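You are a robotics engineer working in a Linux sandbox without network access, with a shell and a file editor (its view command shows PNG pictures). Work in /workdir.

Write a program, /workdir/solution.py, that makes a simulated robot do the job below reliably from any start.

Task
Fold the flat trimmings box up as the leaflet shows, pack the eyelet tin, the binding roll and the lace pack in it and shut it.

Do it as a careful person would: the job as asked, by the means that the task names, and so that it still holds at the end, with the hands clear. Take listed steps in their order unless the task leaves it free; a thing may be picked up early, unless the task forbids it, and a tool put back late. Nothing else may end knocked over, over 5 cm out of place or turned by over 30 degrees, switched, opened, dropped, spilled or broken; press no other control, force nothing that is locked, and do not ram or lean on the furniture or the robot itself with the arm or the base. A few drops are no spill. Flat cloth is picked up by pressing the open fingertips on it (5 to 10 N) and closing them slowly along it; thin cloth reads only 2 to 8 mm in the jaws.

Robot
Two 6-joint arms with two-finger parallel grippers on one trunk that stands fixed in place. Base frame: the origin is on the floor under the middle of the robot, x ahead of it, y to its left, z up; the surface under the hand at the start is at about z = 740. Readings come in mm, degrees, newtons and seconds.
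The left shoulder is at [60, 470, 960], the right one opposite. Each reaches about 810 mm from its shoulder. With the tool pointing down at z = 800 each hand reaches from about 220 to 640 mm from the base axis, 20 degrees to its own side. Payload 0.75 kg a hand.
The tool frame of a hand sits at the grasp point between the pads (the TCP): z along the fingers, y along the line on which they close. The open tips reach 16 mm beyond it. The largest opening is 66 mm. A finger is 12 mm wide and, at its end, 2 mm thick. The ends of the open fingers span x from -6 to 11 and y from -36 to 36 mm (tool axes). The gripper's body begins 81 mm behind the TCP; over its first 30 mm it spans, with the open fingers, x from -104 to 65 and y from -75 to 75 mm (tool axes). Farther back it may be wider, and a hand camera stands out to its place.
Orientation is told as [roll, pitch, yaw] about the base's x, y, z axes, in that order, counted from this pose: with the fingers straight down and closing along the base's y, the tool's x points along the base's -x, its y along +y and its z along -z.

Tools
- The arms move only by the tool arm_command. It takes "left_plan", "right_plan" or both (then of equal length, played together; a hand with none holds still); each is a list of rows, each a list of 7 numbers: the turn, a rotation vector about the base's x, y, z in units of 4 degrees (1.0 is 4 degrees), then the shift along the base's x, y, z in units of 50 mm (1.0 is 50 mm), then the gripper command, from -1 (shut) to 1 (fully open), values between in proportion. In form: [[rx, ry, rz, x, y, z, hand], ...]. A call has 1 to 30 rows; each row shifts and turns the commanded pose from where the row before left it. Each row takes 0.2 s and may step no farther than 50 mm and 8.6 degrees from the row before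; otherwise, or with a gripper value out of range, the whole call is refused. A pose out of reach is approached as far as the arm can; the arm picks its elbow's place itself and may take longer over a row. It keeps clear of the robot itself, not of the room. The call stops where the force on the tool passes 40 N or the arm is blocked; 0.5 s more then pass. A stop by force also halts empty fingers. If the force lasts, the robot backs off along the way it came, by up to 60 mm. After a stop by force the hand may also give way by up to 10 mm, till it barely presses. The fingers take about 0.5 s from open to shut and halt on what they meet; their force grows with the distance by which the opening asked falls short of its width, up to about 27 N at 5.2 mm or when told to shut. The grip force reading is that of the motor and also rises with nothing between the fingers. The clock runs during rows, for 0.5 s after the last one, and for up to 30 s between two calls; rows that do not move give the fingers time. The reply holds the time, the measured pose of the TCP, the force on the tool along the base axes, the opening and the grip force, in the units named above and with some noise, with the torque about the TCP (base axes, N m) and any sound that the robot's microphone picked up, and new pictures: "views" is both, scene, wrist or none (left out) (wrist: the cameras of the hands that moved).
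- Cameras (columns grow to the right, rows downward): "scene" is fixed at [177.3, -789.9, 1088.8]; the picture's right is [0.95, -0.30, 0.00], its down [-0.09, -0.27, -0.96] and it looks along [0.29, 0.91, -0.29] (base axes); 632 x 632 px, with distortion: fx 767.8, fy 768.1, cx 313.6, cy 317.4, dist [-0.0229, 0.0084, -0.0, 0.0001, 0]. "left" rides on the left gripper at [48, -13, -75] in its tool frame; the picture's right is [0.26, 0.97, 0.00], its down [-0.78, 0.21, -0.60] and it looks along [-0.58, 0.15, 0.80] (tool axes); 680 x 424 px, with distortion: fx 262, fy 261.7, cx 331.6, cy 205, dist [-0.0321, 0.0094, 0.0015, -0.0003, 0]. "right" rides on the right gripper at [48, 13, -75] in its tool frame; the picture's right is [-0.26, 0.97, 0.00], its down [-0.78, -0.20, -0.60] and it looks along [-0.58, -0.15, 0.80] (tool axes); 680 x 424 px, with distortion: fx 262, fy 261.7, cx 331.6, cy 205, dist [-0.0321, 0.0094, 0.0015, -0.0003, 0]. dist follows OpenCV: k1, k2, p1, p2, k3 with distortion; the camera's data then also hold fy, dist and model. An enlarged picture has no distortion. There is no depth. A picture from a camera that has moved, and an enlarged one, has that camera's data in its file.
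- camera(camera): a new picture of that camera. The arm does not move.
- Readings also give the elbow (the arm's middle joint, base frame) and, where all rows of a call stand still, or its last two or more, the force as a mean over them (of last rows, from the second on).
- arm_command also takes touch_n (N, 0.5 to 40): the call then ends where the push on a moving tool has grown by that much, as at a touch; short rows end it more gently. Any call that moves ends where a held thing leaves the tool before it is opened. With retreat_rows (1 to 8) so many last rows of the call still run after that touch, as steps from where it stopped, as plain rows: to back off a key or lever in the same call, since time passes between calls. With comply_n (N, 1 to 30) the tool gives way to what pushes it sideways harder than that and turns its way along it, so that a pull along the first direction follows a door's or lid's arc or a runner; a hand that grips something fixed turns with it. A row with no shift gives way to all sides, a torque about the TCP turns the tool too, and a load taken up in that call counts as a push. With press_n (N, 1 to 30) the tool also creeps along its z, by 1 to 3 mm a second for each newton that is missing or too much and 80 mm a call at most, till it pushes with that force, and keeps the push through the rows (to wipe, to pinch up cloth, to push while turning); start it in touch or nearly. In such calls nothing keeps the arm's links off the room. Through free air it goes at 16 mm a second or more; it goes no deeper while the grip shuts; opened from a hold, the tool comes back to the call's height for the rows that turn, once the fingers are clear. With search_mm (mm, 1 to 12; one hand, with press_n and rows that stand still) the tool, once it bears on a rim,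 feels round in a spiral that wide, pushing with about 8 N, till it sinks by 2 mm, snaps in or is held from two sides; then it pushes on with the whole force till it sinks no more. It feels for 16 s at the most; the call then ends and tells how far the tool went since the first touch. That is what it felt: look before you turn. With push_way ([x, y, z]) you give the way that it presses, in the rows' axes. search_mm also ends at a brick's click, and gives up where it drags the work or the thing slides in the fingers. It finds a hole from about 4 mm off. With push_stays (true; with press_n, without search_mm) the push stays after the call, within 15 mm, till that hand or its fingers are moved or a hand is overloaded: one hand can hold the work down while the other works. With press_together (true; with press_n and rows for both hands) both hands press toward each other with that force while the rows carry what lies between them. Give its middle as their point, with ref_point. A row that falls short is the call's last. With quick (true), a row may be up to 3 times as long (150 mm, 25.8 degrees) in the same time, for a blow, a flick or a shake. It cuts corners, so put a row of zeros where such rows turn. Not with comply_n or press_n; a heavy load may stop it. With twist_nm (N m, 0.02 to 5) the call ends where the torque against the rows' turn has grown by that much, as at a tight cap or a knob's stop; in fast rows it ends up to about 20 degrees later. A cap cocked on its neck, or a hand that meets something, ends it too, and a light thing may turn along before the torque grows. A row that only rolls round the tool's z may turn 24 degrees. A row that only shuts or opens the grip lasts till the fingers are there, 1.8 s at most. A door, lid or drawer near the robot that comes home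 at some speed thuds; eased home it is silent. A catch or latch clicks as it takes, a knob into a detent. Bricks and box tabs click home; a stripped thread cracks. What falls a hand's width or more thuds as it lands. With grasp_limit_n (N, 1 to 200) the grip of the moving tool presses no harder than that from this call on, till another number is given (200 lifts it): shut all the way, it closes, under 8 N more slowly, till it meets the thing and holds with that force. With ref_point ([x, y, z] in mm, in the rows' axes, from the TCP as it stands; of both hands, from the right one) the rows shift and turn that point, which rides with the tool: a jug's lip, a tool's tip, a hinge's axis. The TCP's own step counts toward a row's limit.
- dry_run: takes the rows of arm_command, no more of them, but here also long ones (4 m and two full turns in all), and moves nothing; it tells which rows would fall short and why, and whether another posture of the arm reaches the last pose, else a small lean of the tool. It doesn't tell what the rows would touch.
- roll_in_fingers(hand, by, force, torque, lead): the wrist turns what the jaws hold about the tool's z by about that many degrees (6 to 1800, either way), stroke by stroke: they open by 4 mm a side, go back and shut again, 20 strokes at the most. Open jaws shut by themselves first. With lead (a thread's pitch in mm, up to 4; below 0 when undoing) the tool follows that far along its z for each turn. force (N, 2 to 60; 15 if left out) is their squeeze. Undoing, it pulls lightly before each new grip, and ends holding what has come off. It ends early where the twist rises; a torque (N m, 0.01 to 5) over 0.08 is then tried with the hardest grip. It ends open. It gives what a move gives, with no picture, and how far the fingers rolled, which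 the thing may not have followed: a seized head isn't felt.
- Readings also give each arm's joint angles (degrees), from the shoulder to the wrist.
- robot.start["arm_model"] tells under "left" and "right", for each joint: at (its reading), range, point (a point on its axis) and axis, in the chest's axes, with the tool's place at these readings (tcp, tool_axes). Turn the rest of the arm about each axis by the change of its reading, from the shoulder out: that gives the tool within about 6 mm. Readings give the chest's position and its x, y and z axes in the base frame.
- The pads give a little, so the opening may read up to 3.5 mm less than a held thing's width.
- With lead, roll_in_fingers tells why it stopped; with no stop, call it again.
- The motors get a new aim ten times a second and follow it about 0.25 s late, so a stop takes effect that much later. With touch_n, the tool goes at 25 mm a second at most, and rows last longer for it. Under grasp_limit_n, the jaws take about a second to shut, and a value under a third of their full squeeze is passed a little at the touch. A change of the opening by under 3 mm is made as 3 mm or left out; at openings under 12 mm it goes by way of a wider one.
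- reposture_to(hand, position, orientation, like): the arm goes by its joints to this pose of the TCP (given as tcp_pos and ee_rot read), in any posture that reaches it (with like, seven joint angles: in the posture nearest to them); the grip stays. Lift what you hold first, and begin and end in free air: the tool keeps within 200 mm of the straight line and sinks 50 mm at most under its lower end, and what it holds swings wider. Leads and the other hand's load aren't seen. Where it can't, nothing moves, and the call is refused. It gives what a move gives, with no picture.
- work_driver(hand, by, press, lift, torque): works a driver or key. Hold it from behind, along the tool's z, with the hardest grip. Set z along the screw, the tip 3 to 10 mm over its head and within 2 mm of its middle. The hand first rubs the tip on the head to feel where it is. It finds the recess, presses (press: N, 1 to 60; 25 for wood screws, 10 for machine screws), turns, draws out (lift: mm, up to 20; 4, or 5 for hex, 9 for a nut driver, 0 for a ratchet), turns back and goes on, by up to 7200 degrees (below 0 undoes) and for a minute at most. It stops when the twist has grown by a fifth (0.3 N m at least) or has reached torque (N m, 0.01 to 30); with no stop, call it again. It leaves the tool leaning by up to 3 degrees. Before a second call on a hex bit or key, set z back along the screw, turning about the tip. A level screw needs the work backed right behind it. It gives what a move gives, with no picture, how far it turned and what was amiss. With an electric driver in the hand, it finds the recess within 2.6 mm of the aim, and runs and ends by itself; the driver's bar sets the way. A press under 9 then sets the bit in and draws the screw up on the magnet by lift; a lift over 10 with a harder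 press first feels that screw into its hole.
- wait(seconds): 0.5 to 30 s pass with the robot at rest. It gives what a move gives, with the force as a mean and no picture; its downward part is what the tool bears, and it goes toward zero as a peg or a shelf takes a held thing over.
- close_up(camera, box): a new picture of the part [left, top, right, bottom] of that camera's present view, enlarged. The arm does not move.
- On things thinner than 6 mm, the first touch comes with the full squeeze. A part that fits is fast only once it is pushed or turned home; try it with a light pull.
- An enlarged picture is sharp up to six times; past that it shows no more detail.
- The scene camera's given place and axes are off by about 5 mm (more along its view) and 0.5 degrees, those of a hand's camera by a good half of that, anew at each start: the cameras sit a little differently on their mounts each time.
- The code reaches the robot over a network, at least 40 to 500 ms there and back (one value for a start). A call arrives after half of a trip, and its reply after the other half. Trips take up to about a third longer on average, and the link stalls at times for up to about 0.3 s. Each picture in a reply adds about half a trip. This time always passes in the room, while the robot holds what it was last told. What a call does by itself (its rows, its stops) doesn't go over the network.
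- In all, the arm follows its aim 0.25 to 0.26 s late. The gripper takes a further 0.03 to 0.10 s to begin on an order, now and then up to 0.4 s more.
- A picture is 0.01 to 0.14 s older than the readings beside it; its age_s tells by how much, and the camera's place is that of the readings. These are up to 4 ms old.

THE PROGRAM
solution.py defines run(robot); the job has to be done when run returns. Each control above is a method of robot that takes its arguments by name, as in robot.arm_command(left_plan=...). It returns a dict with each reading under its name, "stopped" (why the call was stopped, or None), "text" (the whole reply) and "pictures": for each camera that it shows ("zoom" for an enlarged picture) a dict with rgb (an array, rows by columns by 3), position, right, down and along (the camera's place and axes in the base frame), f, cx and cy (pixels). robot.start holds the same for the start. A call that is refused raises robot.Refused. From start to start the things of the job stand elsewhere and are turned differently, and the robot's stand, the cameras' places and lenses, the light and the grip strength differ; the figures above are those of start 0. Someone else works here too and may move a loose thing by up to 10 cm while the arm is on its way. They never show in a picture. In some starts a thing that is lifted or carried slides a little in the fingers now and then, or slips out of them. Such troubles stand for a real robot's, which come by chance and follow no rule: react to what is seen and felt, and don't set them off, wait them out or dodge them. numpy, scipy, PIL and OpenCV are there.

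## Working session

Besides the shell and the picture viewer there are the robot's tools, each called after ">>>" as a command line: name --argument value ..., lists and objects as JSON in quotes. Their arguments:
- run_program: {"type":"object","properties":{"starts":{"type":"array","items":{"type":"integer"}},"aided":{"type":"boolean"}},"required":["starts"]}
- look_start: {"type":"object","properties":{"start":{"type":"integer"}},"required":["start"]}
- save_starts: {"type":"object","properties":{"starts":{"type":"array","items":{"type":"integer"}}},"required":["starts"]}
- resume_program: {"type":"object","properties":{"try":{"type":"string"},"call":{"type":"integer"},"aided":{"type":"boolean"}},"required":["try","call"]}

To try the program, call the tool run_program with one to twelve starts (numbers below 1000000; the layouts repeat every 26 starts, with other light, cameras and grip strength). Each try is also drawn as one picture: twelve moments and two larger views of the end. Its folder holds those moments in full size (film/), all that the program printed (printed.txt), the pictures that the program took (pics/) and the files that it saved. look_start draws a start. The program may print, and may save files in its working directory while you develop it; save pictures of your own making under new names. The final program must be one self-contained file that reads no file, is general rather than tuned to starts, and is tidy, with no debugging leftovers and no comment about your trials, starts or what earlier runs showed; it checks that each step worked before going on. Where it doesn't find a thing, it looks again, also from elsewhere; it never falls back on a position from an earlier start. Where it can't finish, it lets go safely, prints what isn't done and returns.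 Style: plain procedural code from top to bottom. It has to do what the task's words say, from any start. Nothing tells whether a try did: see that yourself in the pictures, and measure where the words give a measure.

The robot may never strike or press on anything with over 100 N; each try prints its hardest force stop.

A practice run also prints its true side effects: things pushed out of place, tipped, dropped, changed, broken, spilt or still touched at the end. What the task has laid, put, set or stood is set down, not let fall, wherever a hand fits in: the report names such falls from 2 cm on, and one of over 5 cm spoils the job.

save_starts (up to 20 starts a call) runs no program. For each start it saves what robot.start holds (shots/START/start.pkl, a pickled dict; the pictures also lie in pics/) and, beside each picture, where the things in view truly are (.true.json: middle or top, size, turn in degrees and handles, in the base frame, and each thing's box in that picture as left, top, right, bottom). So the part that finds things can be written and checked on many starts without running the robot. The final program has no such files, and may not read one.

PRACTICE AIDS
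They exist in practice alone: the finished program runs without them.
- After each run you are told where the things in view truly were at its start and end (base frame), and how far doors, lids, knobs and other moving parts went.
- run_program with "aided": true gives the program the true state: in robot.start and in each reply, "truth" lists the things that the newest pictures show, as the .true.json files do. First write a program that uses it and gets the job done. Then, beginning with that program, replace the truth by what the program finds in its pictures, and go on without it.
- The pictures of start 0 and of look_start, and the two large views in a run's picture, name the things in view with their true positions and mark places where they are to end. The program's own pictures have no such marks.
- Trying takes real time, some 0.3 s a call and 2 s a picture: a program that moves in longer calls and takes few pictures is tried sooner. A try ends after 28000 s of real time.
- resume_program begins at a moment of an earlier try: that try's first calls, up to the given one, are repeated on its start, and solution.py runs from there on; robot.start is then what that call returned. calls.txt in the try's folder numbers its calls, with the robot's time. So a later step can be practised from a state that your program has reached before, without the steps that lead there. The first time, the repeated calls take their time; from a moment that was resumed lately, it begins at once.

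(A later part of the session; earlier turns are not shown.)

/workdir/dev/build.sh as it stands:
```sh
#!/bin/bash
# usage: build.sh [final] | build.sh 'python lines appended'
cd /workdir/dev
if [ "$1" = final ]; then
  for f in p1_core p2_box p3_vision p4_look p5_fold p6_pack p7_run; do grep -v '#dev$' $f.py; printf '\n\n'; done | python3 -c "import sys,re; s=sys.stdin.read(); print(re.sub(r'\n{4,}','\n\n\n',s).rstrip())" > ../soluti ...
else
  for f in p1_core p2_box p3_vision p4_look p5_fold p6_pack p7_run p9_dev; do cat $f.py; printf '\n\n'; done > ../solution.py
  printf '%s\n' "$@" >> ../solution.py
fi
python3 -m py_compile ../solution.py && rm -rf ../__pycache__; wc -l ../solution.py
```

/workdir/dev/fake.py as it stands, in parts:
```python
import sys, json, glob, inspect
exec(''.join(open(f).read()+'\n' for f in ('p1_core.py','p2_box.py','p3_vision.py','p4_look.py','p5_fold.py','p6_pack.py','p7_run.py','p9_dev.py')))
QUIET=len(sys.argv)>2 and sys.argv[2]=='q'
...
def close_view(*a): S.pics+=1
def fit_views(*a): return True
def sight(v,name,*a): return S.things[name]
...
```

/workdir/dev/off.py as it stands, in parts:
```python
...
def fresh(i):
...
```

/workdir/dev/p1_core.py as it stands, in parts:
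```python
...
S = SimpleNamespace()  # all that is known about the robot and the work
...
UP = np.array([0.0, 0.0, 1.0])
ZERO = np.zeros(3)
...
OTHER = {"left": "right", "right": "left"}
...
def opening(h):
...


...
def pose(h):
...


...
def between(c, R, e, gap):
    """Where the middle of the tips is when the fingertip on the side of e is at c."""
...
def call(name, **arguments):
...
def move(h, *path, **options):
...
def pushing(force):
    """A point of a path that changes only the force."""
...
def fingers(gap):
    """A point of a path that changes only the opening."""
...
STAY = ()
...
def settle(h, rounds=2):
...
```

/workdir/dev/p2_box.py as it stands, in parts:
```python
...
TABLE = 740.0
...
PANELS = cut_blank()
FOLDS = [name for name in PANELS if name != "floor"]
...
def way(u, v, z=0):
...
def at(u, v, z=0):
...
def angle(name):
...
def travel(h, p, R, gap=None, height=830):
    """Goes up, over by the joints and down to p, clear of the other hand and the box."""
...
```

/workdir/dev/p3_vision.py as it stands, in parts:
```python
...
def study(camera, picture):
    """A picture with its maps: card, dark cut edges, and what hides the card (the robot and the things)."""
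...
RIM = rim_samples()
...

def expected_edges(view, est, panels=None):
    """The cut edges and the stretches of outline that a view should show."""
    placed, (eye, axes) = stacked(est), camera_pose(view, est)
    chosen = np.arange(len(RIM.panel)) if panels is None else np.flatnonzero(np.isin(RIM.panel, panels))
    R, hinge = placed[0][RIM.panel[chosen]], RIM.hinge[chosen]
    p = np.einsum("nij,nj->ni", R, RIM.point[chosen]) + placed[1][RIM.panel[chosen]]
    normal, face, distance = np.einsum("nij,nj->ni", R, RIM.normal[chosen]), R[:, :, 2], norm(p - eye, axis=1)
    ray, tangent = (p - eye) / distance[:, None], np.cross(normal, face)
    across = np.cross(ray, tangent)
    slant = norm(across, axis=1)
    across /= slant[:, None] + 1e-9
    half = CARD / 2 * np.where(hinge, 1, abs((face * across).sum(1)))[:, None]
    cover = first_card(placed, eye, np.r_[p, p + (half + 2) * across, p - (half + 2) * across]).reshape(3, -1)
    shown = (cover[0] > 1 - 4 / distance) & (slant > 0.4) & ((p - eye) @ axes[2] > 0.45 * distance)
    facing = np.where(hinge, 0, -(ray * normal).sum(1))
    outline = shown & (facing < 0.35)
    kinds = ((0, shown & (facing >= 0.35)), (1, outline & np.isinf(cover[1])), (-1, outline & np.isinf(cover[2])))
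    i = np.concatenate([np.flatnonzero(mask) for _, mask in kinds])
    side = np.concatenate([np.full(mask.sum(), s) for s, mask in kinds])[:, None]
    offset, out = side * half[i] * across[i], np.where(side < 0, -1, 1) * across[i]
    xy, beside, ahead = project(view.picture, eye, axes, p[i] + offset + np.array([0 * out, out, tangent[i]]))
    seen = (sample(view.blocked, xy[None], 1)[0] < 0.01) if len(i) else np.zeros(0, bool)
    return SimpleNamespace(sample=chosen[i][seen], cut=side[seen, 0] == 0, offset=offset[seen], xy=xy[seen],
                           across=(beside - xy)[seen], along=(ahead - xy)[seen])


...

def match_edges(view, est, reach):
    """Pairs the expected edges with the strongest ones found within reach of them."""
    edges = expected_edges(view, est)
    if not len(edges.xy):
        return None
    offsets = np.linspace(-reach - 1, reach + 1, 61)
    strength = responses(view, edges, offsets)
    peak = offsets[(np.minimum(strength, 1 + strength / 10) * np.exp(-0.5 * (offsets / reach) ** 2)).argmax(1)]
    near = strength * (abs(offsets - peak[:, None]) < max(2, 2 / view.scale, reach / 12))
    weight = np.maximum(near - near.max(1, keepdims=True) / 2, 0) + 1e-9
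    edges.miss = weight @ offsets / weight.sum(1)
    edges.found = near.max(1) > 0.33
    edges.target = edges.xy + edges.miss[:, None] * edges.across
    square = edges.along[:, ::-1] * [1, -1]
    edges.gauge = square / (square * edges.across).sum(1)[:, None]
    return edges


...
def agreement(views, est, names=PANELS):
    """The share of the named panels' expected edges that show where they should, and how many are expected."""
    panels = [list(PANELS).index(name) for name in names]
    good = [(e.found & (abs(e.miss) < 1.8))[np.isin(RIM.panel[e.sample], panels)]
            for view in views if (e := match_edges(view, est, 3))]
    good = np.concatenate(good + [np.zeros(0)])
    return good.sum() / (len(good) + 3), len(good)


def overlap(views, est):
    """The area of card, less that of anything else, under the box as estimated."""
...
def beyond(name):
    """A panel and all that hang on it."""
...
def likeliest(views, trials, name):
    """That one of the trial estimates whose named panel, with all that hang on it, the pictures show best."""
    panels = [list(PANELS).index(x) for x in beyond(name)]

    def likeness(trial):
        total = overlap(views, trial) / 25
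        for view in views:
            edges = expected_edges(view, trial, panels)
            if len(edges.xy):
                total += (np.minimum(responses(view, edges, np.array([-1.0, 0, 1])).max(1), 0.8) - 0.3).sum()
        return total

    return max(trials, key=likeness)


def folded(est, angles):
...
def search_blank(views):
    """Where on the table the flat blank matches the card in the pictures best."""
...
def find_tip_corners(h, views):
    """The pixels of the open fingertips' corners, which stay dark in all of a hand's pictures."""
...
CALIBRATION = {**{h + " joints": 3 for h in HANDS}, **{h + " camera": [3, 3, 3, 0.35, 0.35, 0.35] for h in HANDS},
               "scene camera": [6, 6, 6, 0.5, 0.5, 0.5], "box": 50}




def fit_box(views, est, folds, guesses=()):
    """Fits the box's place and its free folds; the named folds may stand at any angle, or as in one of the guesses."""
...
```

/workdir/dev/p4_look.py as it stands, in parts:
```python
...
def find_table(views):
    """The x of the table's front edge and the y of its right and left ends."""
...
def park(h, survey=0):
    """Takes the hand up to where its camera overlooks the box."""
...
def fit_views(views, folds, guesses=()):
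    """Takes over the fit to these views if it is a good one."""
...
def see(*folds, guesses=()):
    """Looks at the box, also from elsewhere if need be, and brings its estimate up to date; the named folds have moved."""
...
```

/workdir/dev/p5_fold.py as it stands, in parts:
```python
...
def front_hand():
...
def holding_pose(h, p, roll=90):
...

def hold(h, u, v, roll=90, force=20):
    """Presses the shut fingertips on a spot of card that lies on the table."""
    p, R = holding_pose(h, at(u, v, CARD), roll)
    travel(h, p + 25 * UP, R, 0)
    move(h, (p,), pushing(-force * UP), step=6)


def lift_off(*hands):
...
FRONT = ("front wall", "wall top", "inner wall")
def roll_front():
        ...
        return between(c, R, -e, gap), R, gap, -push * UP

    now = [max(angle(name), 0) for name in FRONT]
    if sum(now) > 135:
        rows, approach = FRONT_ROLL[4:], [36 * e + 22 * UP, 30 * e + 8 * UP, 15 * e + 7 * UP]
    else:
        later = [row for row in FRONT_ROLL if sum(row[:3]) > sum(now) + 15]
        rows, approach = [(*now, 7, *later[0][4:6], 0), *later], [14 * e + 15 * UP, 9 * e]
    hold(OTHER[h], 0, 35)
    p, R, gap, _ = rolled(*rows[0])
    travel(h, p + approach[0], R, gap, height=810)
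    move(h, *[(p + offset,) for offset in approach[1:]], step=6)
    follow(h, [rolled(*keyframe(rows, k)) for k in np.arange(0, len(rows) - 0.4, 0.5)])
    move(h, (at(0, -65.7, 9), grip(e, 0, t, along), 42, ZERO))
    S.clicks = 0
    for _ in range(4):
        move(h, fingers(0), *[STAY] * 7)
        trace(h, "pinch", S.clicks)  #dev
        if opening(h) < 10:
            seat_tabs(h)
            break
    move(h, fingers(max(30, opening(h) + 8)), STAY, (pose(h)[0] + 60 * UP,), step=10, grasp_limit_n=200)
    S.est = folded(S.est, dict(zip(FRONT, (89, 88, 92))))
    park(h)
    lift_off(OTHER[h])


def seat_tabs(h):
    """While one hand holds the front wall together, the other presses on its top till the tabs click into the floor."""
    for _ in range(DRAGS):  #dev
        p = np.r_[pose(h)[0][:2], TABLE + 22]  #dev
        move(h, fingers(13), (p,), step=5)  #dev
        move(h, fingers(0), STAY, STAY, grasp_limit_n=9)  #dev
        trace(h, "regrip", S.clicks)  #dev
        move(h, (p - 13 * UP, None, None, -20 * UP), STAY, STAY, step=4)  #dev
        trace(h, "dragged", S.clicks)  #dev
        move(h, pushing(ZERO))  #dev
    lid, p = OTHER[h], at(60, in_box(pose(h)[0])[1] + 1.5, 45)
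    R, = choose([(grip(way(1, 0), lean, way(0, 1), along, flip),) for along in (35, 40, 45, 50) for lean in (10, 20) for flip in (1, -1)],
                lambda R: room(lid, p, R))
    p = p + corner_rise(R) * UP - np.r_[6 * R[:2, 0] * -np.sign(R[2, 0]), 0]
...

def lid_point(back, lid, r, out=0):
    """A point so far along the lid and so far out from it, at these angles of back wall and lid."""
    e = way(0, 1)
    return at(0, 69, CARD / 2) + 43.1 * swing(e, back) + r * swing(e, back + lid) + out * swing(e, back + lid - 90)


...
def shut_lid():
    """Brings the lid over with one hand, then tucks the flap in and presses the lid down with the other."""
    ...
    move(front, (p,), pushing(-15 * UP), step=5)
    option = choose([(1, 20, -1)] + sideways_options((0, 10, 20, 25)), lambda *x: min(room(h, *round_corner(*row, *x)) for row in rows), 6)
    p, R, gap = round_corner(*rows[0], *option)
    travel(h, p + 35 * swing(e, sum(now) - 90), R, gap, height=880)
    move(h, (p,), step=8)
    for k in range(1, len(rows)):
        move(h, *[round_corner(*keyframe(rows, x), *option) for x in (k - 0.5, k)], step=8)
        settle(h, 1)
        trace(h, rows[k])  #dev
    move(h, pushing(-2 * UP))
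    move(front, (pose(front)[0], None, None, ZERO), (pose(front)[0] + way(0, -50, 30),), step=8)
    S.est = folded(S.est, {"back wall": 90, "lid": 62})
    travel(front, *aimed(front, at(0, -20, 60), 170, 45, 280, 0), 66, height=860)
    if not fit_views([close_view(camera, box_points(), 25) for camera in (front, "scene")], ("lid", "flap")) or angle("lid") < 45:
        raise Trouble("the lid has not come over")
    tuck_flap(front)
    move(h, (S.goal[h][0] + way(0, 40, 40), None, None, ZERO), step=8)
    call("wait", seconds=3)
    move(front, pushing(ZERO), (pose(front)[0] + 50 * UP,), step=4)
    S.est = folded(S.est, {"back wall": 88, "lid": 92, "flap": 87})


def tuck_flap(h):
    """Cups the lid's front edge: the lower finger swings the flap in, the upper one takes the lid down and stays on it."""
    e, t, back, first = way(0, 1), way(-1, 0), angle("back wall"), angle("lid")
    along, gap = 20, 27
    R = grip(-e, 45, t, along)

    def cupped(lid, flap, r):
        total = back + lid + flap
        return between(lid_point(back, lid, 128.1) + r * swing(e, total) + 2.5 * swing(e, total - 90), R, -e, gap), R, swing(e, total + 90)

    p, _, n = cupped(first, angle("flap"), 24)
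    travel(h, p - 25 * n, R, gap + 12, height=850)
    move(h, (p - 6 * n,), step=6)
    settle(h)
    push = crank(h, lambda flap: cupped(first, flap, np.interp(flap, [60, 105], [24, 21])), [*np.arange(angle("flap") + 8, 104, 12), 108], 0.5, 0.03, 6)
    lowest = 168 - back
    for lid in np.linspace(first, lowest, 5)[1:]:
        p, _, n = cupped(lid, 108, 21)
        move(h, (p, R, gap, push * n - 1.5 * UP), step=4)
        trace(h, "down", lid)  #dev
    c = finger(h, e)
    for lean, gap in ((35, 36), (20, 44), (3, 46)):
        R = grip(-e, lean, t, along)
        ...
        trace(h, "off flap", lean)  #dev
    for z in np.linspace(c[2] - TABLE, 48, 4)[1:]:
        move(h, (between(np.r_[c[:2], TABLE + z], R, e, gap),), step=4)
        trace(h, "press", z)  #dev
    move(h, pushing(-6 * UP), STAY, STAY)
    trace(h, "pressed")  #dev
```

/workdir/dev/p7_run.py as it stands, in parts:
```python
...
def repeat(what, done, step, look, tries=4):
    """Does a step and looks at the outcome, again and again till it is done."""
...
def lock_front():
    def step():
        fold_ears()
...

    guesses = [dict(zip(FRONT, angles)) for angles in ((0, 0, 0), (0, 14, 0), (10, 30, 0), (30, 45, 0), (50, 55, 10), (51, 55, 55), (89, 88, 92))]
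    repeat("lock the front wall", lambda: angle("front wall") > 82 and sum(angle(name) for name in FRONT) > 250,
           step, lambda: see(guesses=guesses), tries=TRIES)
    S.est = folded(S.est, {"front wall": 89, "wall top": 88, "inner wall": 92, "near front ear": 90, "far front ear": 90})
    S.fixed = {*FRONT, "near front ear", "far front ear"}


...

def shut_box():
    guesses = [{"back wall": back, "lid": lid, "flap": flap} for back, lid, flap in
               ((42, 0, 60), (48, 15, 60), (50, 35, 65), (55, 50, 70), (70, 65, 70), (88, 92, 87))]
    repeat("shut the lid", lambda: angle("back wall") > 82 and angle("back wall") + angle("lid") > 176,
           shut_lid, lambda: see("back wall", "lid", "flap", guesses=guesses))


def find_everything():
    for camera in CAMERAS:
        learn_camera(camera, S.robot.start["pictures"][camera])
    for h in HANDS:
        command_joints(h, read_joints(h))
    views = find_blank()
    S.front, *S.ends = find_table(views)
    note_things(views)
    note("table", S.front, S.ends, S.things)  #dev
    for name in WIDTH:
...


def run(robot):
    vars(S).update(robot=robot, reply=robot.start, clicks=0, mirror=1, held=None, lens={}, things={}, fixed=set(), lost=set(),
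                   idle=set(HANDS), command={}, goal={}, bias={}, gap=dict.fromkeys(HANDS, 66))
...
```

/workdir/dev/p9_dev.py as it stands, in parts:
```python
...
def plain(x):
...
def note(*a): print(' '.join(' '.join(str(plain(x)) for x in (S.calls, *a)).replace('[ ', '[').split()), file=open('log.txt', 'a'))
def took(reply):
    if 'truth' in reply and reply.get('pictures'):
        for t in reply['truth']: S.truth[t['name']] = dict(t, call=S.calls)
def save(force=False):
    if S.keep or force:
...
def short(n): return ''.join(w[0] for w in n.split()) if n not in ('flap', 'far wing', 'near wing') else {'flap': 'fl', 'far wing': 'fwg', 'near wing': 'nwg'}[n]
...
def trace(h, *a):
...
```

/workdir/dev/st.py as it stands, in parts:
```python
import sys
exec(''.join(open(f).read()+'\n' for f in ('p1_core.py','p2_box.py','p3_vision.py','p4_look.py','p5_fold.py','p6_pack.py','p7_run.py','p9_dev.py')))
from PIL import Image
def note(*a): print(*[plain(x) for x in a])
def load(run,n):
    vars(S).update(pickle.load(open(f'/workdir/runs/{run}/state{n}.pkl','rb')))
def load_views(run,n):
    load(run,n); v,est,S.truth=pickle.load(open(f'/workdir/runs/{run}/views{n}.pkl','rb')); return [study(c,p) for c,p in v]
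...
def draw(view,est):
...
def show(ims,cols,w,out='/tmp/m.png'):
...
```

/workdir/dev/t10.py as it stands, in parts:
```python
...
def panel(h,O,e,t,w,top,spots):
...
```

```bash
cd /workdir; cat $(ls -d runs/* | tail -1)/log.txt | cut -c1-200
```

```text
376 == lock the front wall
379 == move the box
391 see agree 0.85 [428.8 -30.8 30.2] [-0.2 3.2 0.2] wt=11/7 iw=-2/3 ns=86 nbe=84 nfe=86 fs=87 fbe=84 ffe=82
397 r [-1 1 0] [ 2 -170 4] err [ 2 -11 1] g 0.0 fw=0 wt=7 iw=3 [429 -35 30]
399 r [-1 2 1] [ 0 -159 11] err [0 -7 -3] g 0.0 fw=2 wt=10 iw=6 [429 -35 30]
401 r [-2 4 2] [ 1 -157 19] err [ 1 -15 -3] g 0.0 fw=3 wt=14 iw=10 [429 -34 30]
403 r [-3 5 0] [ 3 -139 41] err [3 -8 4] g 0.0 fw=6 wt=41 iw=19 [429 -34 30]
405 r [-3 4 1] [ 0 -117 46] err [0 2 -1] g 0.0 fw=18 wt=55 iw=17 [429 -34 30]
407 r [-2 3 1] [ 0 -95 60] [ 0 -99 56] err [0 10 1] g 5.6 fw=42 wt=59 iw=15 [429 -34 30]
409 r [-1 2 1] [ 0 -81 66] [ 0 -88 61] err [0 8 0] g 8.8 fw=59 wt=51 iw=13 [429 -34 30]
411 r [-1 2 0] [-1 -69 68] [ 0 -84 56] err [0 6 1] g 19.8 fw=69 wt=52 iw=12 [429 -34 30]
413 r [-1 1 -1] [ 0 -57 69] [ 0 -81 51] err [0 5 3] g 29.7 fw=79 wt=49 iw=11 [429 -34 30]
415 r [0 1 -1] [ 0 -48 58] [ 0 -80 35] err [0 5 0] g 39.5 fw=78 wt=72 iw=15 [429 -34 30]
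417 r [0 0 0] [-1 -43 48] [-1 -84 19] err [-1 3 -1] g 49.1 fw=82 wt=87 iw=16 [429 -34 30]
419 r [0 0 0] [-1 -42 46] [-1 -80 19] err [-1 0 -2] g 46.3 fw=84 wt=88 iw=15 [429 -34 30]
421 r [0 1 0] [ 0 -37 46] [ 0 -75 20] err [0 -2 0] g 46.2 fw=86 wt=87 iw=14 [429 -34 30]
423 r [0 0 0] [ 3 -34 40] [ 3 -72 18] err [3 2 2] g 44.4 fw=90 wt=92 iw=14 [429 -34 30]
425 r [0 0 -2] [ 2 -36 34] [ 3 -75 15] err [3 2 4] g 44.0 fw=90 wt=98 iw=19 [429 -34 30]
427 r [0 0 -4] [ 3 -35 30] [ 4 -77 17] err [4 4 5] g 43.9 fw=90 wt=98 iw=24 [429 -34 30]
429 r [0 0 -4] [ 2 -39 21] [ 1 -80 13] err [1 3 0] g 41.6 fw=90 wt=98 iw=42 [429 -34 30]
431 r [0 -1 -2] [-1 -41 13] [-1 -82 9] err [-1 2 -4] g 41.5 fw=90 wt=98 iw=51 [429 -34 30]
433 r [1 -1 -1] [-3 -40 9] [-2 -82 9] err [-2 4 -3] g 41.6 fw=90 wt=98 iw=51 [429 -34 30]
435 r [1 -2 0] [-2 -40 10] [-2 -82 10] err [-2 4 -3] g 41.9 fw=89 wt=97 iw=51 [429 -34 30]
437 STOP stopped in row 2 (left hand): the force on the tool passed its limit at 40 N (the readings are from after the stop); the commanded pose is now the measured one ()
437 TROUBLE stopped in row 2 (left hand): the force on the tool passed its limit at 40 N (the readings are from after the stop); the commanded pose is now the measured one
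448 doubts (near front ear)
448 see agree 0.85 [421.9 -21.1 31.3] [-0.1 3.9 0.3] fw=88 wt=66/76 iw=92/103 nfe=79/90
448 == lock the front wall
454 r [0 0 1] [ 0 -47 46] [ 0 -86 18] err [0 0 -2] g 47.7 fw=90 wt=77 iw=102 [422 -25 31]
456 r [0 0 1] [ 1 -40 48] [ 1 -79 21] err [1 1 0] g 47.7 fw=90 wt=77 iw=102 [422 -25 31]
458 r [0 0 0] [ 1 -34 48] [ 1 -73 20] err [1 0 1] g 47.9 fw=90 wt=78 iw=101 [422 -25 31]
460 r [0 0 1] [-1 -34 36] [-1 -73 14] err [-1 1 -2] g 44.8 fw=90 wt=78 iw=101 [422 -25 31]
462 r [0 0 1] [ 1 -37 30] [ 1 -78 11] err [1 0 -1] g 44.8 fw=90 wt=78 iw=101 [422 -25 31]
464 r [0 0 2] [ 1 -39 25] [ 0 -81 12] err [0 0 0] g 44.8 fw=90 wt=78 iw=101 [422 -25 31]
466 r [0 0 1] [ 1 -42 21] [ 1 -83 14] err [1 0 1] g 41.8 fw=90 wt=78 iw=101 [422 -25 31]
468 r [0 0 1] [ 1 -42 17] [ 1 -84 13] err [1 1 0] g 41.8 fw=90 wt=78 iw=101 [422 -25 31]
470 r [0 0 1] [ 0 -45 12] [ 0 -87 12] err [0 -1 0] g 41.8 fw=90 wt=78 iw=101 [422 -25 31]
472 r [0 0 2] [ 0 -44 12] [ 0 -86 12] err [0 0 -1] g 41.8 fw=90 wt=78 iw=101 [422 -25 31]
475 r pinch 0 [ 1 -62 9] [ 1 -71 9] err [1 -1 0] g 8.4 fw=90 wt=79 iw=101 [422 -25 31]
478 r regrip 0 [-2 -62 20] [-2 -71 20] err [-3 0 -2] g 8.9 fw=90 wt=80 iw=101 [422 -25 31]
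480 r dragged 2 [-2 -62 6] [-2 -71 6] err [-3 0 -3] g 8.9 fw=90 wt=85 iw=95 [422 -24 31]
484 r regrip 2 [-3 -62 19] [-3 -71 19] err [-1 0 -3] g 9.0 fw=90 wt=85 iw=96 [422 -24 31]
486 r dragged 2 [-4 -62 6] [-4 -71 6] err [-2 0 -3] g 9.1 fw=89 wt=88 iw=93 [422 -24 31]
494 l top 2 [62 -68 49] err [1 1 0] g 0.0 fw=91 wt=88 iw=93 [421 -23 31]
502 see agree 0.90 [421.2 -20. 31.7] [0.2 4. 0.7] wt=76/87 nfe=79/90 ffe=77/90
505 == move the box
519 see agree 0.79 [525.6 -82. 29.8] [-0.4 4. -0.2]
519 == fold the near wing up
526 lift left 0 1 table 0.5 level 2.3 edge -0.2 behind 8.0
532 gaps (42.8 42.4 41.9 41.2 38.6 32.5)
537 see agree 0.79 [524.8 -81.6 29.7] [-0.2 4.4 0.7] nwg=17
537 == fold the near wing up
537 hold_for (1 0 1) (50 210 90)
560 bent near wing 2.7 2.7 161.5
568 see agree 0.79 [526.1 -82.6 29.6] [0.1 4.4 0.6] nwg=94
568 == fold the far wing up
577 lift left 0 1 table -0.0 level 2.4 edge -1.8 behind 6.9
581 gaps (41.7 41.2 40.8 18.8)
586 see agree 0.78 [525.7 -80. 30.4] [-0.3 4. 0.4] fwg=7
586 == fold the far wing up
594 lift left 0 1 table 0.1 level 2.5 edge -2.3 behind 6.3
600 gaps (41.0 40.5 40.0 32.0 31.9 31.9)
605 see agree 0.78 [525.5 -79.2 31.2] [0.5 3.8 0.2] fwg=17
605 == fold the far wing up
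605 hold_for (1 20 1) (-15 150 0)
629 bent far wing 3.7 3.7 167.5
637 see agree 0.78 [525.5 -79.2 31.3] [0.5 3.8 0.3] fwg=97
637 == fold the flap up
637 choose (left -1 30 -1) 1.3
646 lift left 30 -1 table -0.1 level 1.1 edge 0.4 behind 6.2
652 gaps (40.4 40.1 39.7 39.2 38.5 34.8)
658 see agree 0.76 [525.7 -80.4 31.1] [0.7 3.6 0.1] fl=15
658 == fold the flap up
658 hold_for (1 10 1) (0 155 90)
678 bent flap 0.7 0.7 118.8
687 see agree 0.71 [524.9 -81.2 31.2] [-0.1 3.8 0.2] fl=68
690 == move the box
703 see agree 0.73 [422.8 -25. 29.9] [-0.2 3. -0.1]
703 == raise the back wall
719 see agree 0.66 [422.7 -26.8 30.1] [-0.3 3.2 0.1] bw=20 fl=65/58
719 == raise the back wall
731 doubts (lid)
731 see agree 0.67 [423.5 -29.1 30.3] [0.5 3.9 0.3] bw=38 fl=57
734 == pack the lace pack
734 grasp lace pack (0 0 1 144.2 120.3) 6.6
734 grasp lace pack (0 0 1 144.2 120.3) 6.6
736 hover lace pack [428.4 -297.3 54.2] [427.6 -297.1 54.4] (426.0 -299.0 748.0)
743 took lace pack 26.9 [-0.1 -1.4 -0.3]
754 set lace pack 26.9 [0.3 0.4 0.7]
759 doubts (lid)
759 see agree 0.67 [423.4 -29.1 30.3] [0.4 3.9 0.3]
759 == pack the eyelet tin
759 grasp eyelet tin (20 0 1 30.3 30.3) 4.1
759 grasp eyelet tin (20 0 1 30.3 30.3) 4.1
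761 hover eyelet tin [377.7 345. -161.6] [457.2 313.3 145.6] (459.0 310.0 748.0)
761 grasp eyelet tin (20 0 1 30.3 30.3) 7.7
763 hover eyelet tin [457.2 313.3 145.6] [456.6 313.5 98.8] (459.0 310.0 748.0)
770 took eyelet tin 50.0 [2.9 -1. 0.8]
781 set eyelet tin 50.0 [0.9 0.2 -0.4]
786 doubts (lid)
786 see agree 0.66 [423.2 -29. 30.3] [0.2 4. 0.3]
786 == pack the binding roll
786 grasp binding roll (20 0 1 30.3 30.3) 8.7
786 grasp binding roll (20 0 1 30.3 30.3) 8.7
788 hover binding roll [628.6 291.7 -156.9] [627.6 290.2 49.4] (629.0 287.0 748.0)
794 took binding roll 49.8 [-1.1 -0.4 0.1]
805 set binding roll 49.7 [0.9 -0.1 0.5]
810 doubts (lid)
810 see agree 0.67 [423.3 -28.9 30.3] [0.3 4.1 0.3]
810 == shut the lid
819 l (70 6 100 45) [ 0 157 91] [ 0 110 138] err [0 -1 -1] g 65.6 bw=72 l=4 fl=58 nwg=95 fwg=98 [423 -32 30]
822 l (85 10 70 45) [ 2 115 68] [ 2 69 114] err [2 -1 -1] g 65.6 bw=89 l=6 fl=58 nwg=95 fwg=98 [423 -32 30]
825 l (90 18 50 45) [ 0 104 45] [0 57 91] err [0 1 -2] g 65.6 bw=91 l=18 fl=58 nwg=95 fwg=98 [423 -32 30]
828 l (90 35 50 42) [1 91 44] [0 43 88] err [1 1 0] g 65.3 bw=91 l=34 fl=58 nwg=95 fwg=98 [423 -33 30]
831 l (90 52 56 34) [0 80 44] [0 25 80] err [0 0 -2] g 65.5 bw=91 l=54 fl=58 nwg=95 fwg=98 [423 -33 30]
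834 l (90 66 58 30) [0 73 40] [0 17 72] err [0 0 1] g 64.3 bw=91 l=64 fl=58 nwg=95 fwg=98 [423 -33 30]
840 doubts (near back ear)
840 see agree 0.82 [423.5 -31.1 30.1] [-0.5 2.9 0.1] bw=91 l=68 ns=93/89 nbe=112/90 fs=93/89 fbe=80/90
847 r 62.7 0.4 [-1 -48 99] [-1 -75 71] err [-1 0 -1] g 38.5 bw=90 l=70 fl=62 nwg=95 fwg=98 [424 -34 30]
849 r 74.7 0.8 [-1 -46 96] [-1 -73 68] err [-1 -1 -1] g 38.6 bw=90 l=70 fl=69 nwg=95 fwg=98 [424 -34 30]
851 r 86.7 1.4 [-1 -42 93] [-2 -69 65] err [-1 -2 -2] g 38.8 bw=90 l=71 fl=78 nwg=95 fwg=98 [424 -34 30]
853 r 98.7 1.8 [ 0 -36 93] [ 0 -63 65] err [0 0 0] g 38.7 bw=88 l=73 fl=87 nwg=95 fwg=98 [423 -34 30]
855 r 108 1.8 [ 0 -30 93] [ 0 -58 66] err [0 2 0] g 38.7 bw=86 l=77 fl=88 nwg=95 fwg=98 [423 -32 29]
857 r down 69.8 [-1 -37 82] [-1 -56 63] err [-1 1 -2] g 26.9 bw=85 l=78 fl=94 nwg=95 fwg=98 [422 -32 29]
859 r down 72.1 [-2 -36 77] [-2 -56 58] err [-2 1 -2] g 27.2 bw=86 l=80 fl=94 nwg=95 fwg=98 [422 -32 29]
861 r down 74.3 [-2 -37 73] [-2 -56 54] err [-2 1 -1] g 27.2 bw=86 l=82 fl=93 nwg=95 fwg=97 [422 -32 29]
863 r down 76.6 [-1 -37 69] [-1 -56 49] err [-1 1 -1] g 27.1 bw=86 l=84 fl=93 nwg=94 fwg=97 [422 -31 29]
865 r off flap 35 [-2 -33 70] [-2 -62 49] err [-1 5 2] g 35.9 bw=86 l=82 fl=91 nwg=94 fwg=97 [423 -35 29]
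867 r off flap 20 [-2 -34 68] [-1 -76 53] err [-1 3 -1] g 44.3 bw=86 l=82 fl=91 nwg=94 fwg=97 [428 -46 30]
869 r off flap 3 [-2 -37 66] [-2 -84 64] err [-1 0 -2] g 47.1 bw=86 l=84 fl=91 nwg=94 fwg=97 [428 -46 30]
871 r press 61.7 [-2 -38 59] [-2 -85 56] err [-1 -1 -3] g 46.9 bw=86 l=88 fl=90 nwg=94 fwg=97 [428 -46 30]
873 r press 54.9 [-1 -38 53] [-1 -84 50] err [0 -1 -2] g 47.0 bw=87 l=91 fl=88 nwg=94 fwg=97 [428 -46 30]
875 r press 48.0 [-2 -38 47] [-2 -85 44] err [-1 -1 -1] g 47.1 bw=87 l=94 fl=85 nwg=94 fwg=97 [428 -46 30]
877 r pressed [-2 -38 45] [-2 -85 43] err [-1 -1 -3] g 47.1 bw=88 l=95 fl=85 nwg=94 fwg=97 [427 -46 30]
885 see agree 0.74 [427.6 -42.6 30.2] [0.6 3.4 0.2] l=89/95 fl=40/84 nbe=112/89 fs=93/90 fbe=82/89
```

```bash
cd /workdir/dev; cat > /tmp/a.py <<'E'
exec(open('/workdir/dev/st.py').read())
ims=[]
for n in (810,885):
    V=load_views('088_start15',n); ims+=[draw(v,S.est) for v in V]
    print({short(k):(round(a[0],2),a[1]) for k in PANELS for a in [agreement(V,S.est,[k])]})
show(ims,3,640)
E
python3 /tmp/a.py
```

```text
{'f': (np.float64(0.67), 6), 'fw': (np.float64(0.76), 38), 'wt': (np.float64(0.88), 87), 'iw': (np.float64(0.0), 44), 'bw': (np.float64(0.7), 61), 'l': (np.float64(0.21), 58), 'fl': (np.float64(0.61), 122), 'ns': (np.float64(0.96), 125), 'nbe': (np.float64(0.93), 40), 'nfe': (np.float64(0.09), 44), 'nwg': (np.float64(0.55), 52), 'fs': (np.float64(0.68), 156), 'fbe': (np.float64(0.69), 46), 'ffe': (np.float64(0.32), 38), 'fwg': (np.float64(0.92), 63)}
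{'f': (np.float64(0.4), 7), 'fw': (np.float64(0.64), 36), 'wt': (np.float64(0.93), 92), 'iw': (np.float64(0.0), 1), 'bw': (np.float64(0.88), 126), 'l': (np.float64(0.87), 52), 'fl': (np.float64(0.78), 51), 'ns': (np.float64(0.96), 105), 'nbe': (np.float64(0.38), 13), 'nfe': (np.float64(0.09), 8), 'nwg': (np.float64(0.33), 57), 'fs': (np.float64(0.77), 142), 'fbe': (np.float64(0.23), 40), 'ffe': (np.float64(0.31), 23), 'fwg': (np.float64(0.34), 56)}
```

View /tmp/m.png

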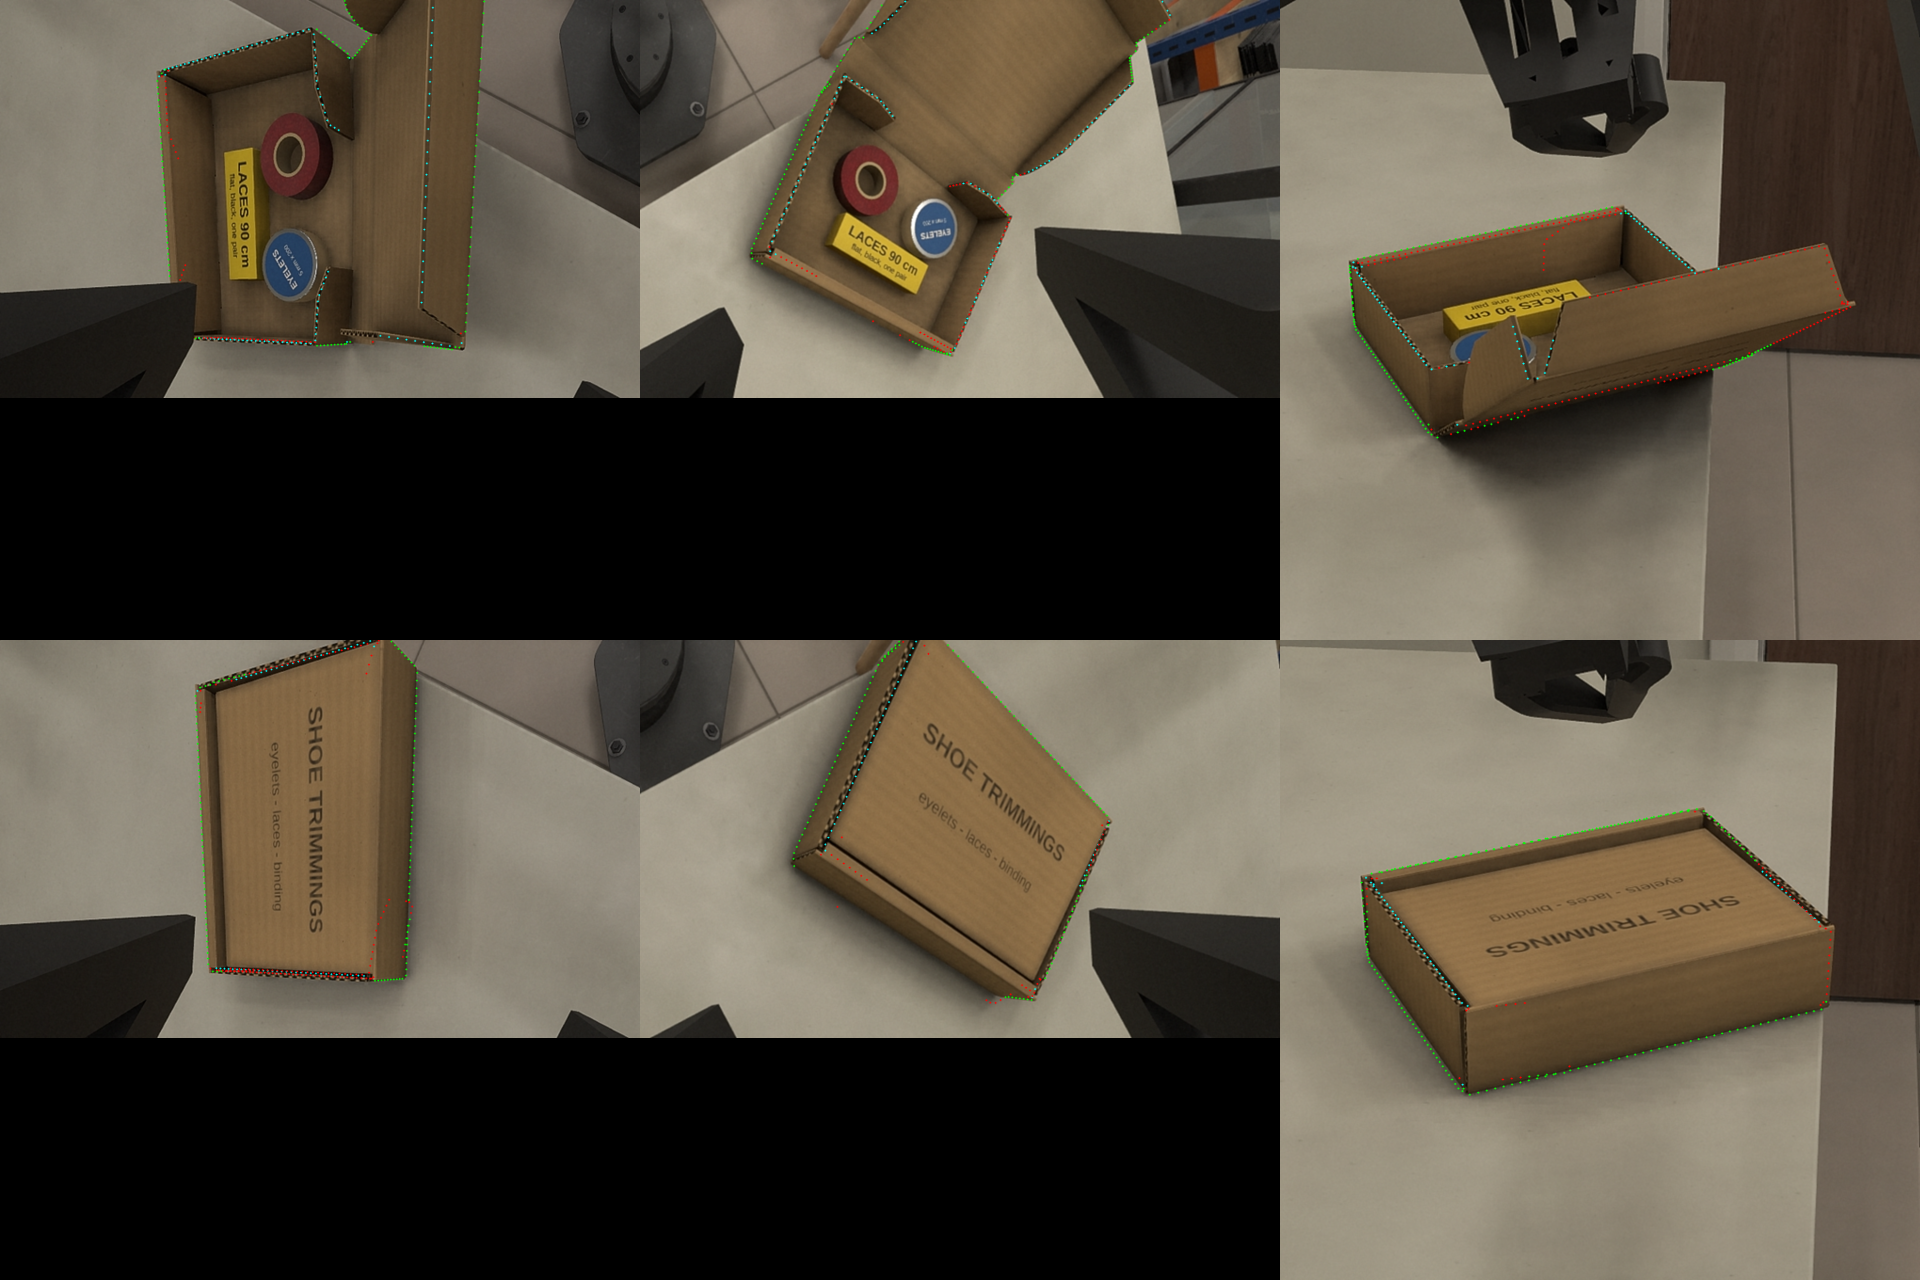

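```bash
cd /workdir/dev; python3 - <<'E'
s=open('p5_fold.py').read()
a=s.index('    S.clicks = 0\n'); b=s.index('def lid_point')
s=s[:a]+'''    for _ in range(4):
        move(h, fingers(0), *[STAY] * 7)
        trace(h, "pinch", S.clicks)  #dev
        if opening(h) < 10:
            seat_tabs(h)
            break
    move(h, fingers(max(30, opening(h) + 8)), STAY, (pose(h)[0] + 60 * UP,), step=10, grasp_limit_n=200)
    S.est = folded(S.est, dict(zip(FRONT, (89, 88, 92))))
    park(h)
    lift_off(OTHER[h])


def seat_tabs(h):
    """Strokes the inner wall down with a light pinch till its tabs click into the floor, and once more."""
    for stroke in range(4):
        p, locked = np.r_[pose(h)[0][:2], TABLE + 22], S.clicks
        move(h, fingers(13), (p,), step=5)
        move(h, fingers(0), STAY, STAY, grasp_limit_n=9)
        move(h, (p - 12 * UP, None, None, -19 * UP), STAY, STAY, pushing(ZERO), step=4)
        trace(h, "dragged", S.clicks)  #dev
        if locked and stroke:
            break


'''+s[b:]
s=s.replace('hold(OTHER[h], 0, 35)','hold(OTHER[h], 0, 35, force=16)')
s=s.replace('def hold(h, u, v, roll=90, force=20):','def hold(h, u, v, roll=90, force=19):')
s=s.replace('''    tuck_flap(front)
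    move(h, (S.goal[h][0] + way(0, 40, 40), None, None, ZERO), step=8)
    call("wait", seconds=3)
    move(front, pushing(ZERO), (pose(front)[0] + 50 * UP,), step=4)
    S.est = folded(S.est, {"back wall": 88, "lid": 92, "flap": 87})
''','''    tuck_flap(front)
    move(h, (S.goal[h][0] + way(0, 40, 40), None, None, ZERO), step=8)
    leave_lid(front)


def leave_lid(h):
    call("wait", seconds=3)
    move(h, pushing(ZERO), (pose(h)[0] + 50 * UP,), step=4)
    S.est = folded(S.est, {"back wall": 87, "lid": 93, "flap": 87})


def press_lid():
    """Presses a lid whose flap is tucked in down flush with the walls."""
    h = front_hand()
    p, R = holding_pose(h, at(0, -38, 45))
    travel(h, p + 45 * UP, R, 0)
    move(h, (p, None, None, -3 * UP), step=4)
    settle(h)
    leave_lid(h)
''')
s=s.replace('''    for lean, gap in ((35, 36), (20, 44), (3, 46)):''','''    for lean, gap in ((30, 29), (15, 37), (-3, 44)):''')
s=s.replace('''    for z in np.linspace(c[2] - TABLE, 48, 4)[1:]:
        move(h, (between(np.r_[c[:2], TABLE + z], R, e, gap),), step=4)
        trace(h, "press", z)  #dev
    move(h, pushing(-6 * UP), STAY, STAY)
    trace(h, "pressed")  #dev''','''    move(h, (between(np.r_[c[:2], TABLE + 47.5], R, e, gap),), STAY, step=3)
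    settle(h)
    trace(h, "pressed")  #dev''')
s=s.replace("    lowest = 168 - back\n    for lid in np.linspace(first, lowest, 5)[1:]:","    for lid in np.linspace(first, 167 - back, 4)[1:]:")
s=s.replace("        trace(h, rows[k])  #dev\n","")
open('p5_fold.py','w').write(s)

s=open('p7_run.py').read()
s=s.replace('''lambda: angle("front wall") > 82 and sum(angle(name) for name in FRONT) > 250,''','''lambda: S.clicks and angle("front wall") > 80,''')
s=s.replace('''    S.fixed = {*FRONT, "near front ear", "far front ear"}''','''    S.hidden = {"inner wall", "near front ear", "far front ear"}
    S.fixed = {*FRONT, *S.hidden}''')
s=s.replace("fixed=set(), lost","fixed=set(), hidden=set(), lost")
a=s.index('def shut_box'); b=s.index('def find_everything')
s=s[:a]+'''def shut_box():
    def is_over(least):
        return angle("back wall") > 80 and angle("back wall") + angle("lid") > least

    def step():
        if is_over(160):
            press_lid()
        else:
            shut_lid()

    guesses = [{"back wall": back, "lid": lid, "flap": flap} for back, lid, flap in
               ((42, 0, 60), (48, 15, 60), (50, 35, 65), (55, 50, 70), (70, 65, 70), (86, 82, 90), (87, 93, 87))]
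    repeat("shut the lid", lambda: is_over(175), step, lambda: see("back wall", "lid", guesses=guesses), tries=5)


'''+s[b:]
open('p7_run.py','w').write(s)
s=open('p3_vision.py').read()
s=s.replace('''    chosen = np.arange(len(RIM.panel)) if panels is None else np.flatnonzero(np.isin(RIM.panel, panels))
''','''    chosen = np.flatnonzero(np.array([name in names and name not in S.hidden for name in PANELS])[RIM.panel])
''').replace("def expected_edges(view, est, panels=None):","def expected_edges(view, est, names=PANELS):")
s=s.replace('''    panels = [list(PANELS).index(x) for x in beyond(name)]

    def likeness''','''    def likeness''').replace("expected_edges(view, trial, panels)","expected_edges(view, trial, beyond(name))")
s=s.replace('''def match_edges(view, est, reach):''','''def match_edges(view, est, reach, names=PANELS):''').replace("    edges = expected_edges(view, est)\n","    edges = expected_edges(view, est, names)\n")
s=s.replace('''    panels = [list(PANELS).index(name) for name in names]
    good = [(e.found & (abs(e.miss) < 1.8))[np.isin(RIM.panel[e.sample], panels)]
            for view in views if (e := match_edges(view, est, 3))]
''','''    good = [e.found & (abs(e.miss) < 1.8) for view in views if (e := match_edges(view, est, 3, names))]
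''')
s=s.replace('''"box": 50}




''','''"box": 50}


''')
open('p3_vision.py','w').write(s)
s=open('st.py').read()
s=s.replace("def load(run,n):\n","def load(run,n):\n    S.hidden=set()\n")
open('st.py','w').write(s)
E
cat > /tmp/a.py <<'E'
exec(open('/workdir/dev/st.py').read())
import resource
print(resource.getrusage(0).ru_maxrss/1e3)
for n in (731,810,840,885):
    V=load_views('088_start15',n); S.hidden={"inner wall", "near front ear", "far front ear"}; t=time.time()
    if n==885:
        S.est=folded(pickle.load(open('/workdir/runs/088_start15/state840.pkl','rb'))['est'],{"back wall": 87, "lid": 93, "flap": 87})
        guesses = [{"back wall": back, "lid": lid, "flap": flap} for back, lid, flap in ((42, 0, 60), (48, 15, 60), (50, 35, 65), (55, 50, 70), (70, 65, 70), (86, 82, 90), (87, 93, 87))]
        save=lambda *a:0; report=lambda *a:0
        fit_views(V,("back wall","lid"),guesses)
        for l in range(76,100,3): print(l,round(overlap(V,folded(S.est,{'lid':l}))/25),plain(agreement(V,folded(S.est,{'lid':l}))))
    print(n,plain(agreement(V,S.est)),plain({short(k):angle(k) for k in FOLDS}),time.time()-t)
print(resource.getrusage(0).ru_maxrss/1e3)
E
python3 /tmp/a.py; /usr/bin/time -f %M python3 -c "exec(open('off.py').read().replace('S.lens={}','S.lens={}; S.hidden=set()')); st=fresh(3); shots,S.truth=pickle.load(open('../runs/084_start3/shots.pkl','rb')); views=[study(s['camera'],s) for s in shots]; S.est['box']=search_blank(views[:3]); S.front,*S.ends=find_table(views); find_tip_corners('left',views)"; free -m
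```

```text
91.104
731 (0.8 851) fw:89.0 wt:88.0 iw:92.0 bw:38.4 l:1.9 fl:57.1 ns:88.3 nbe:84.5 nfe:90.0 nwg:94.2 fs:89.4 fbe:84.2 ffe:90.0 fwg:97.4 0.03473973274230957
810 (0.8 854) fw:89.0 wt:88.0 iw:92.0 bw:38.3 l:1.7 fl:57.2 ns:88.2 nbe:84.4 nfe:90.0 nwg:94.1 fs:89.4 fbe:84.3 ffe:90.0 fwg:97.3 0.0340886116027832
840 (0.8 381) fw:89.0 wt:88.0 iw:92.0 bw:91.4 l:67.6 fl:54.7 ns:92.9 nbe:112.3 nfe:90.0 nwg:94.1 fs:93.0 fbe:80.4 ffe:90.0 fwg:96.8 0.019005298614501953
76 3611 (0.6 685)
79 3715 (0.6 687)
82 3820 (0.6 692)
85 3930 (0.6 698)
88 4011 (0.7 752)
91 4021 (0.7 776)
94 4021 (0.7 733)
97 4021 (0.8 709)
885 (0.8 769) fw:89.0 wt:88.0 iw:92.0 bw:88.0 l:89.2 fl:87.0 ns:92.3 nbe:112.4 nfe:90.0 nwg:94.0 fs:93.2 fbe:81.7 ffe:90.0 fwg:96.7 1.777944803237915
159.14
               total        used        free      shared  buff/cache   available
Mem:            3984         373        3510          13         328        3611
Swap:              0           0           0bash: /usr/bin/time: No such file or directory
```

```bash
cd /workdir/dev; python3 - <<'E'
s=open('p7_run.py').read()
s=s.replace('''    def is_over(least):
        return angle("back wall") > 80 and angle("back wall") + angle("lid") > least

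    def step():
        if is_over(160):''','''    def is_tucked():
        return angle("back wall") > 80 and angle("back wall") + angle("lid") > 160

    def is_flush():
        flush, ajar = [overlap(S.views, folded(S.est, {"lid": total - angle("back wall")})) for total in (180, 172)]
        note("flush", flush - ajar)  #dev
        return flush > ajar

    def step():
        if is_tucked():''').replace("lambda: is_over(175)","lambda: is_tucked() and is_flush()")
open('p7_run.py','w').write(s)
s=open('p9_dev.py').read()
s=s.replace("def took(reply):\n","CAP = 2400\ndef took(reply):\n    if reply.get('time_s', 0) > CAP: note('CAP'); raise RuntimeError('cap')\n")
open('p9_dev.py','w').write(s)
s=open('fake.py').read()
s=s.replace("def fit_views","def overlap(v,e): return e['lid'][0]\ndef fit_views")
open('fake.py','w').write(s)
E
python3 fake.py '[0,1]' q; ./build.sh "TRIES=5; VERBOSE={7:2}"
```

```text
0 1 The box is folded, packed and shut.
1 -1 | ptet choose (30 0 1 -30.0 -30.0) 1.7 | ptet choose (30 0 1 -30.0 -30.0) 1.7 The box is folded, packed and shut.
1941 ../solution.py
```

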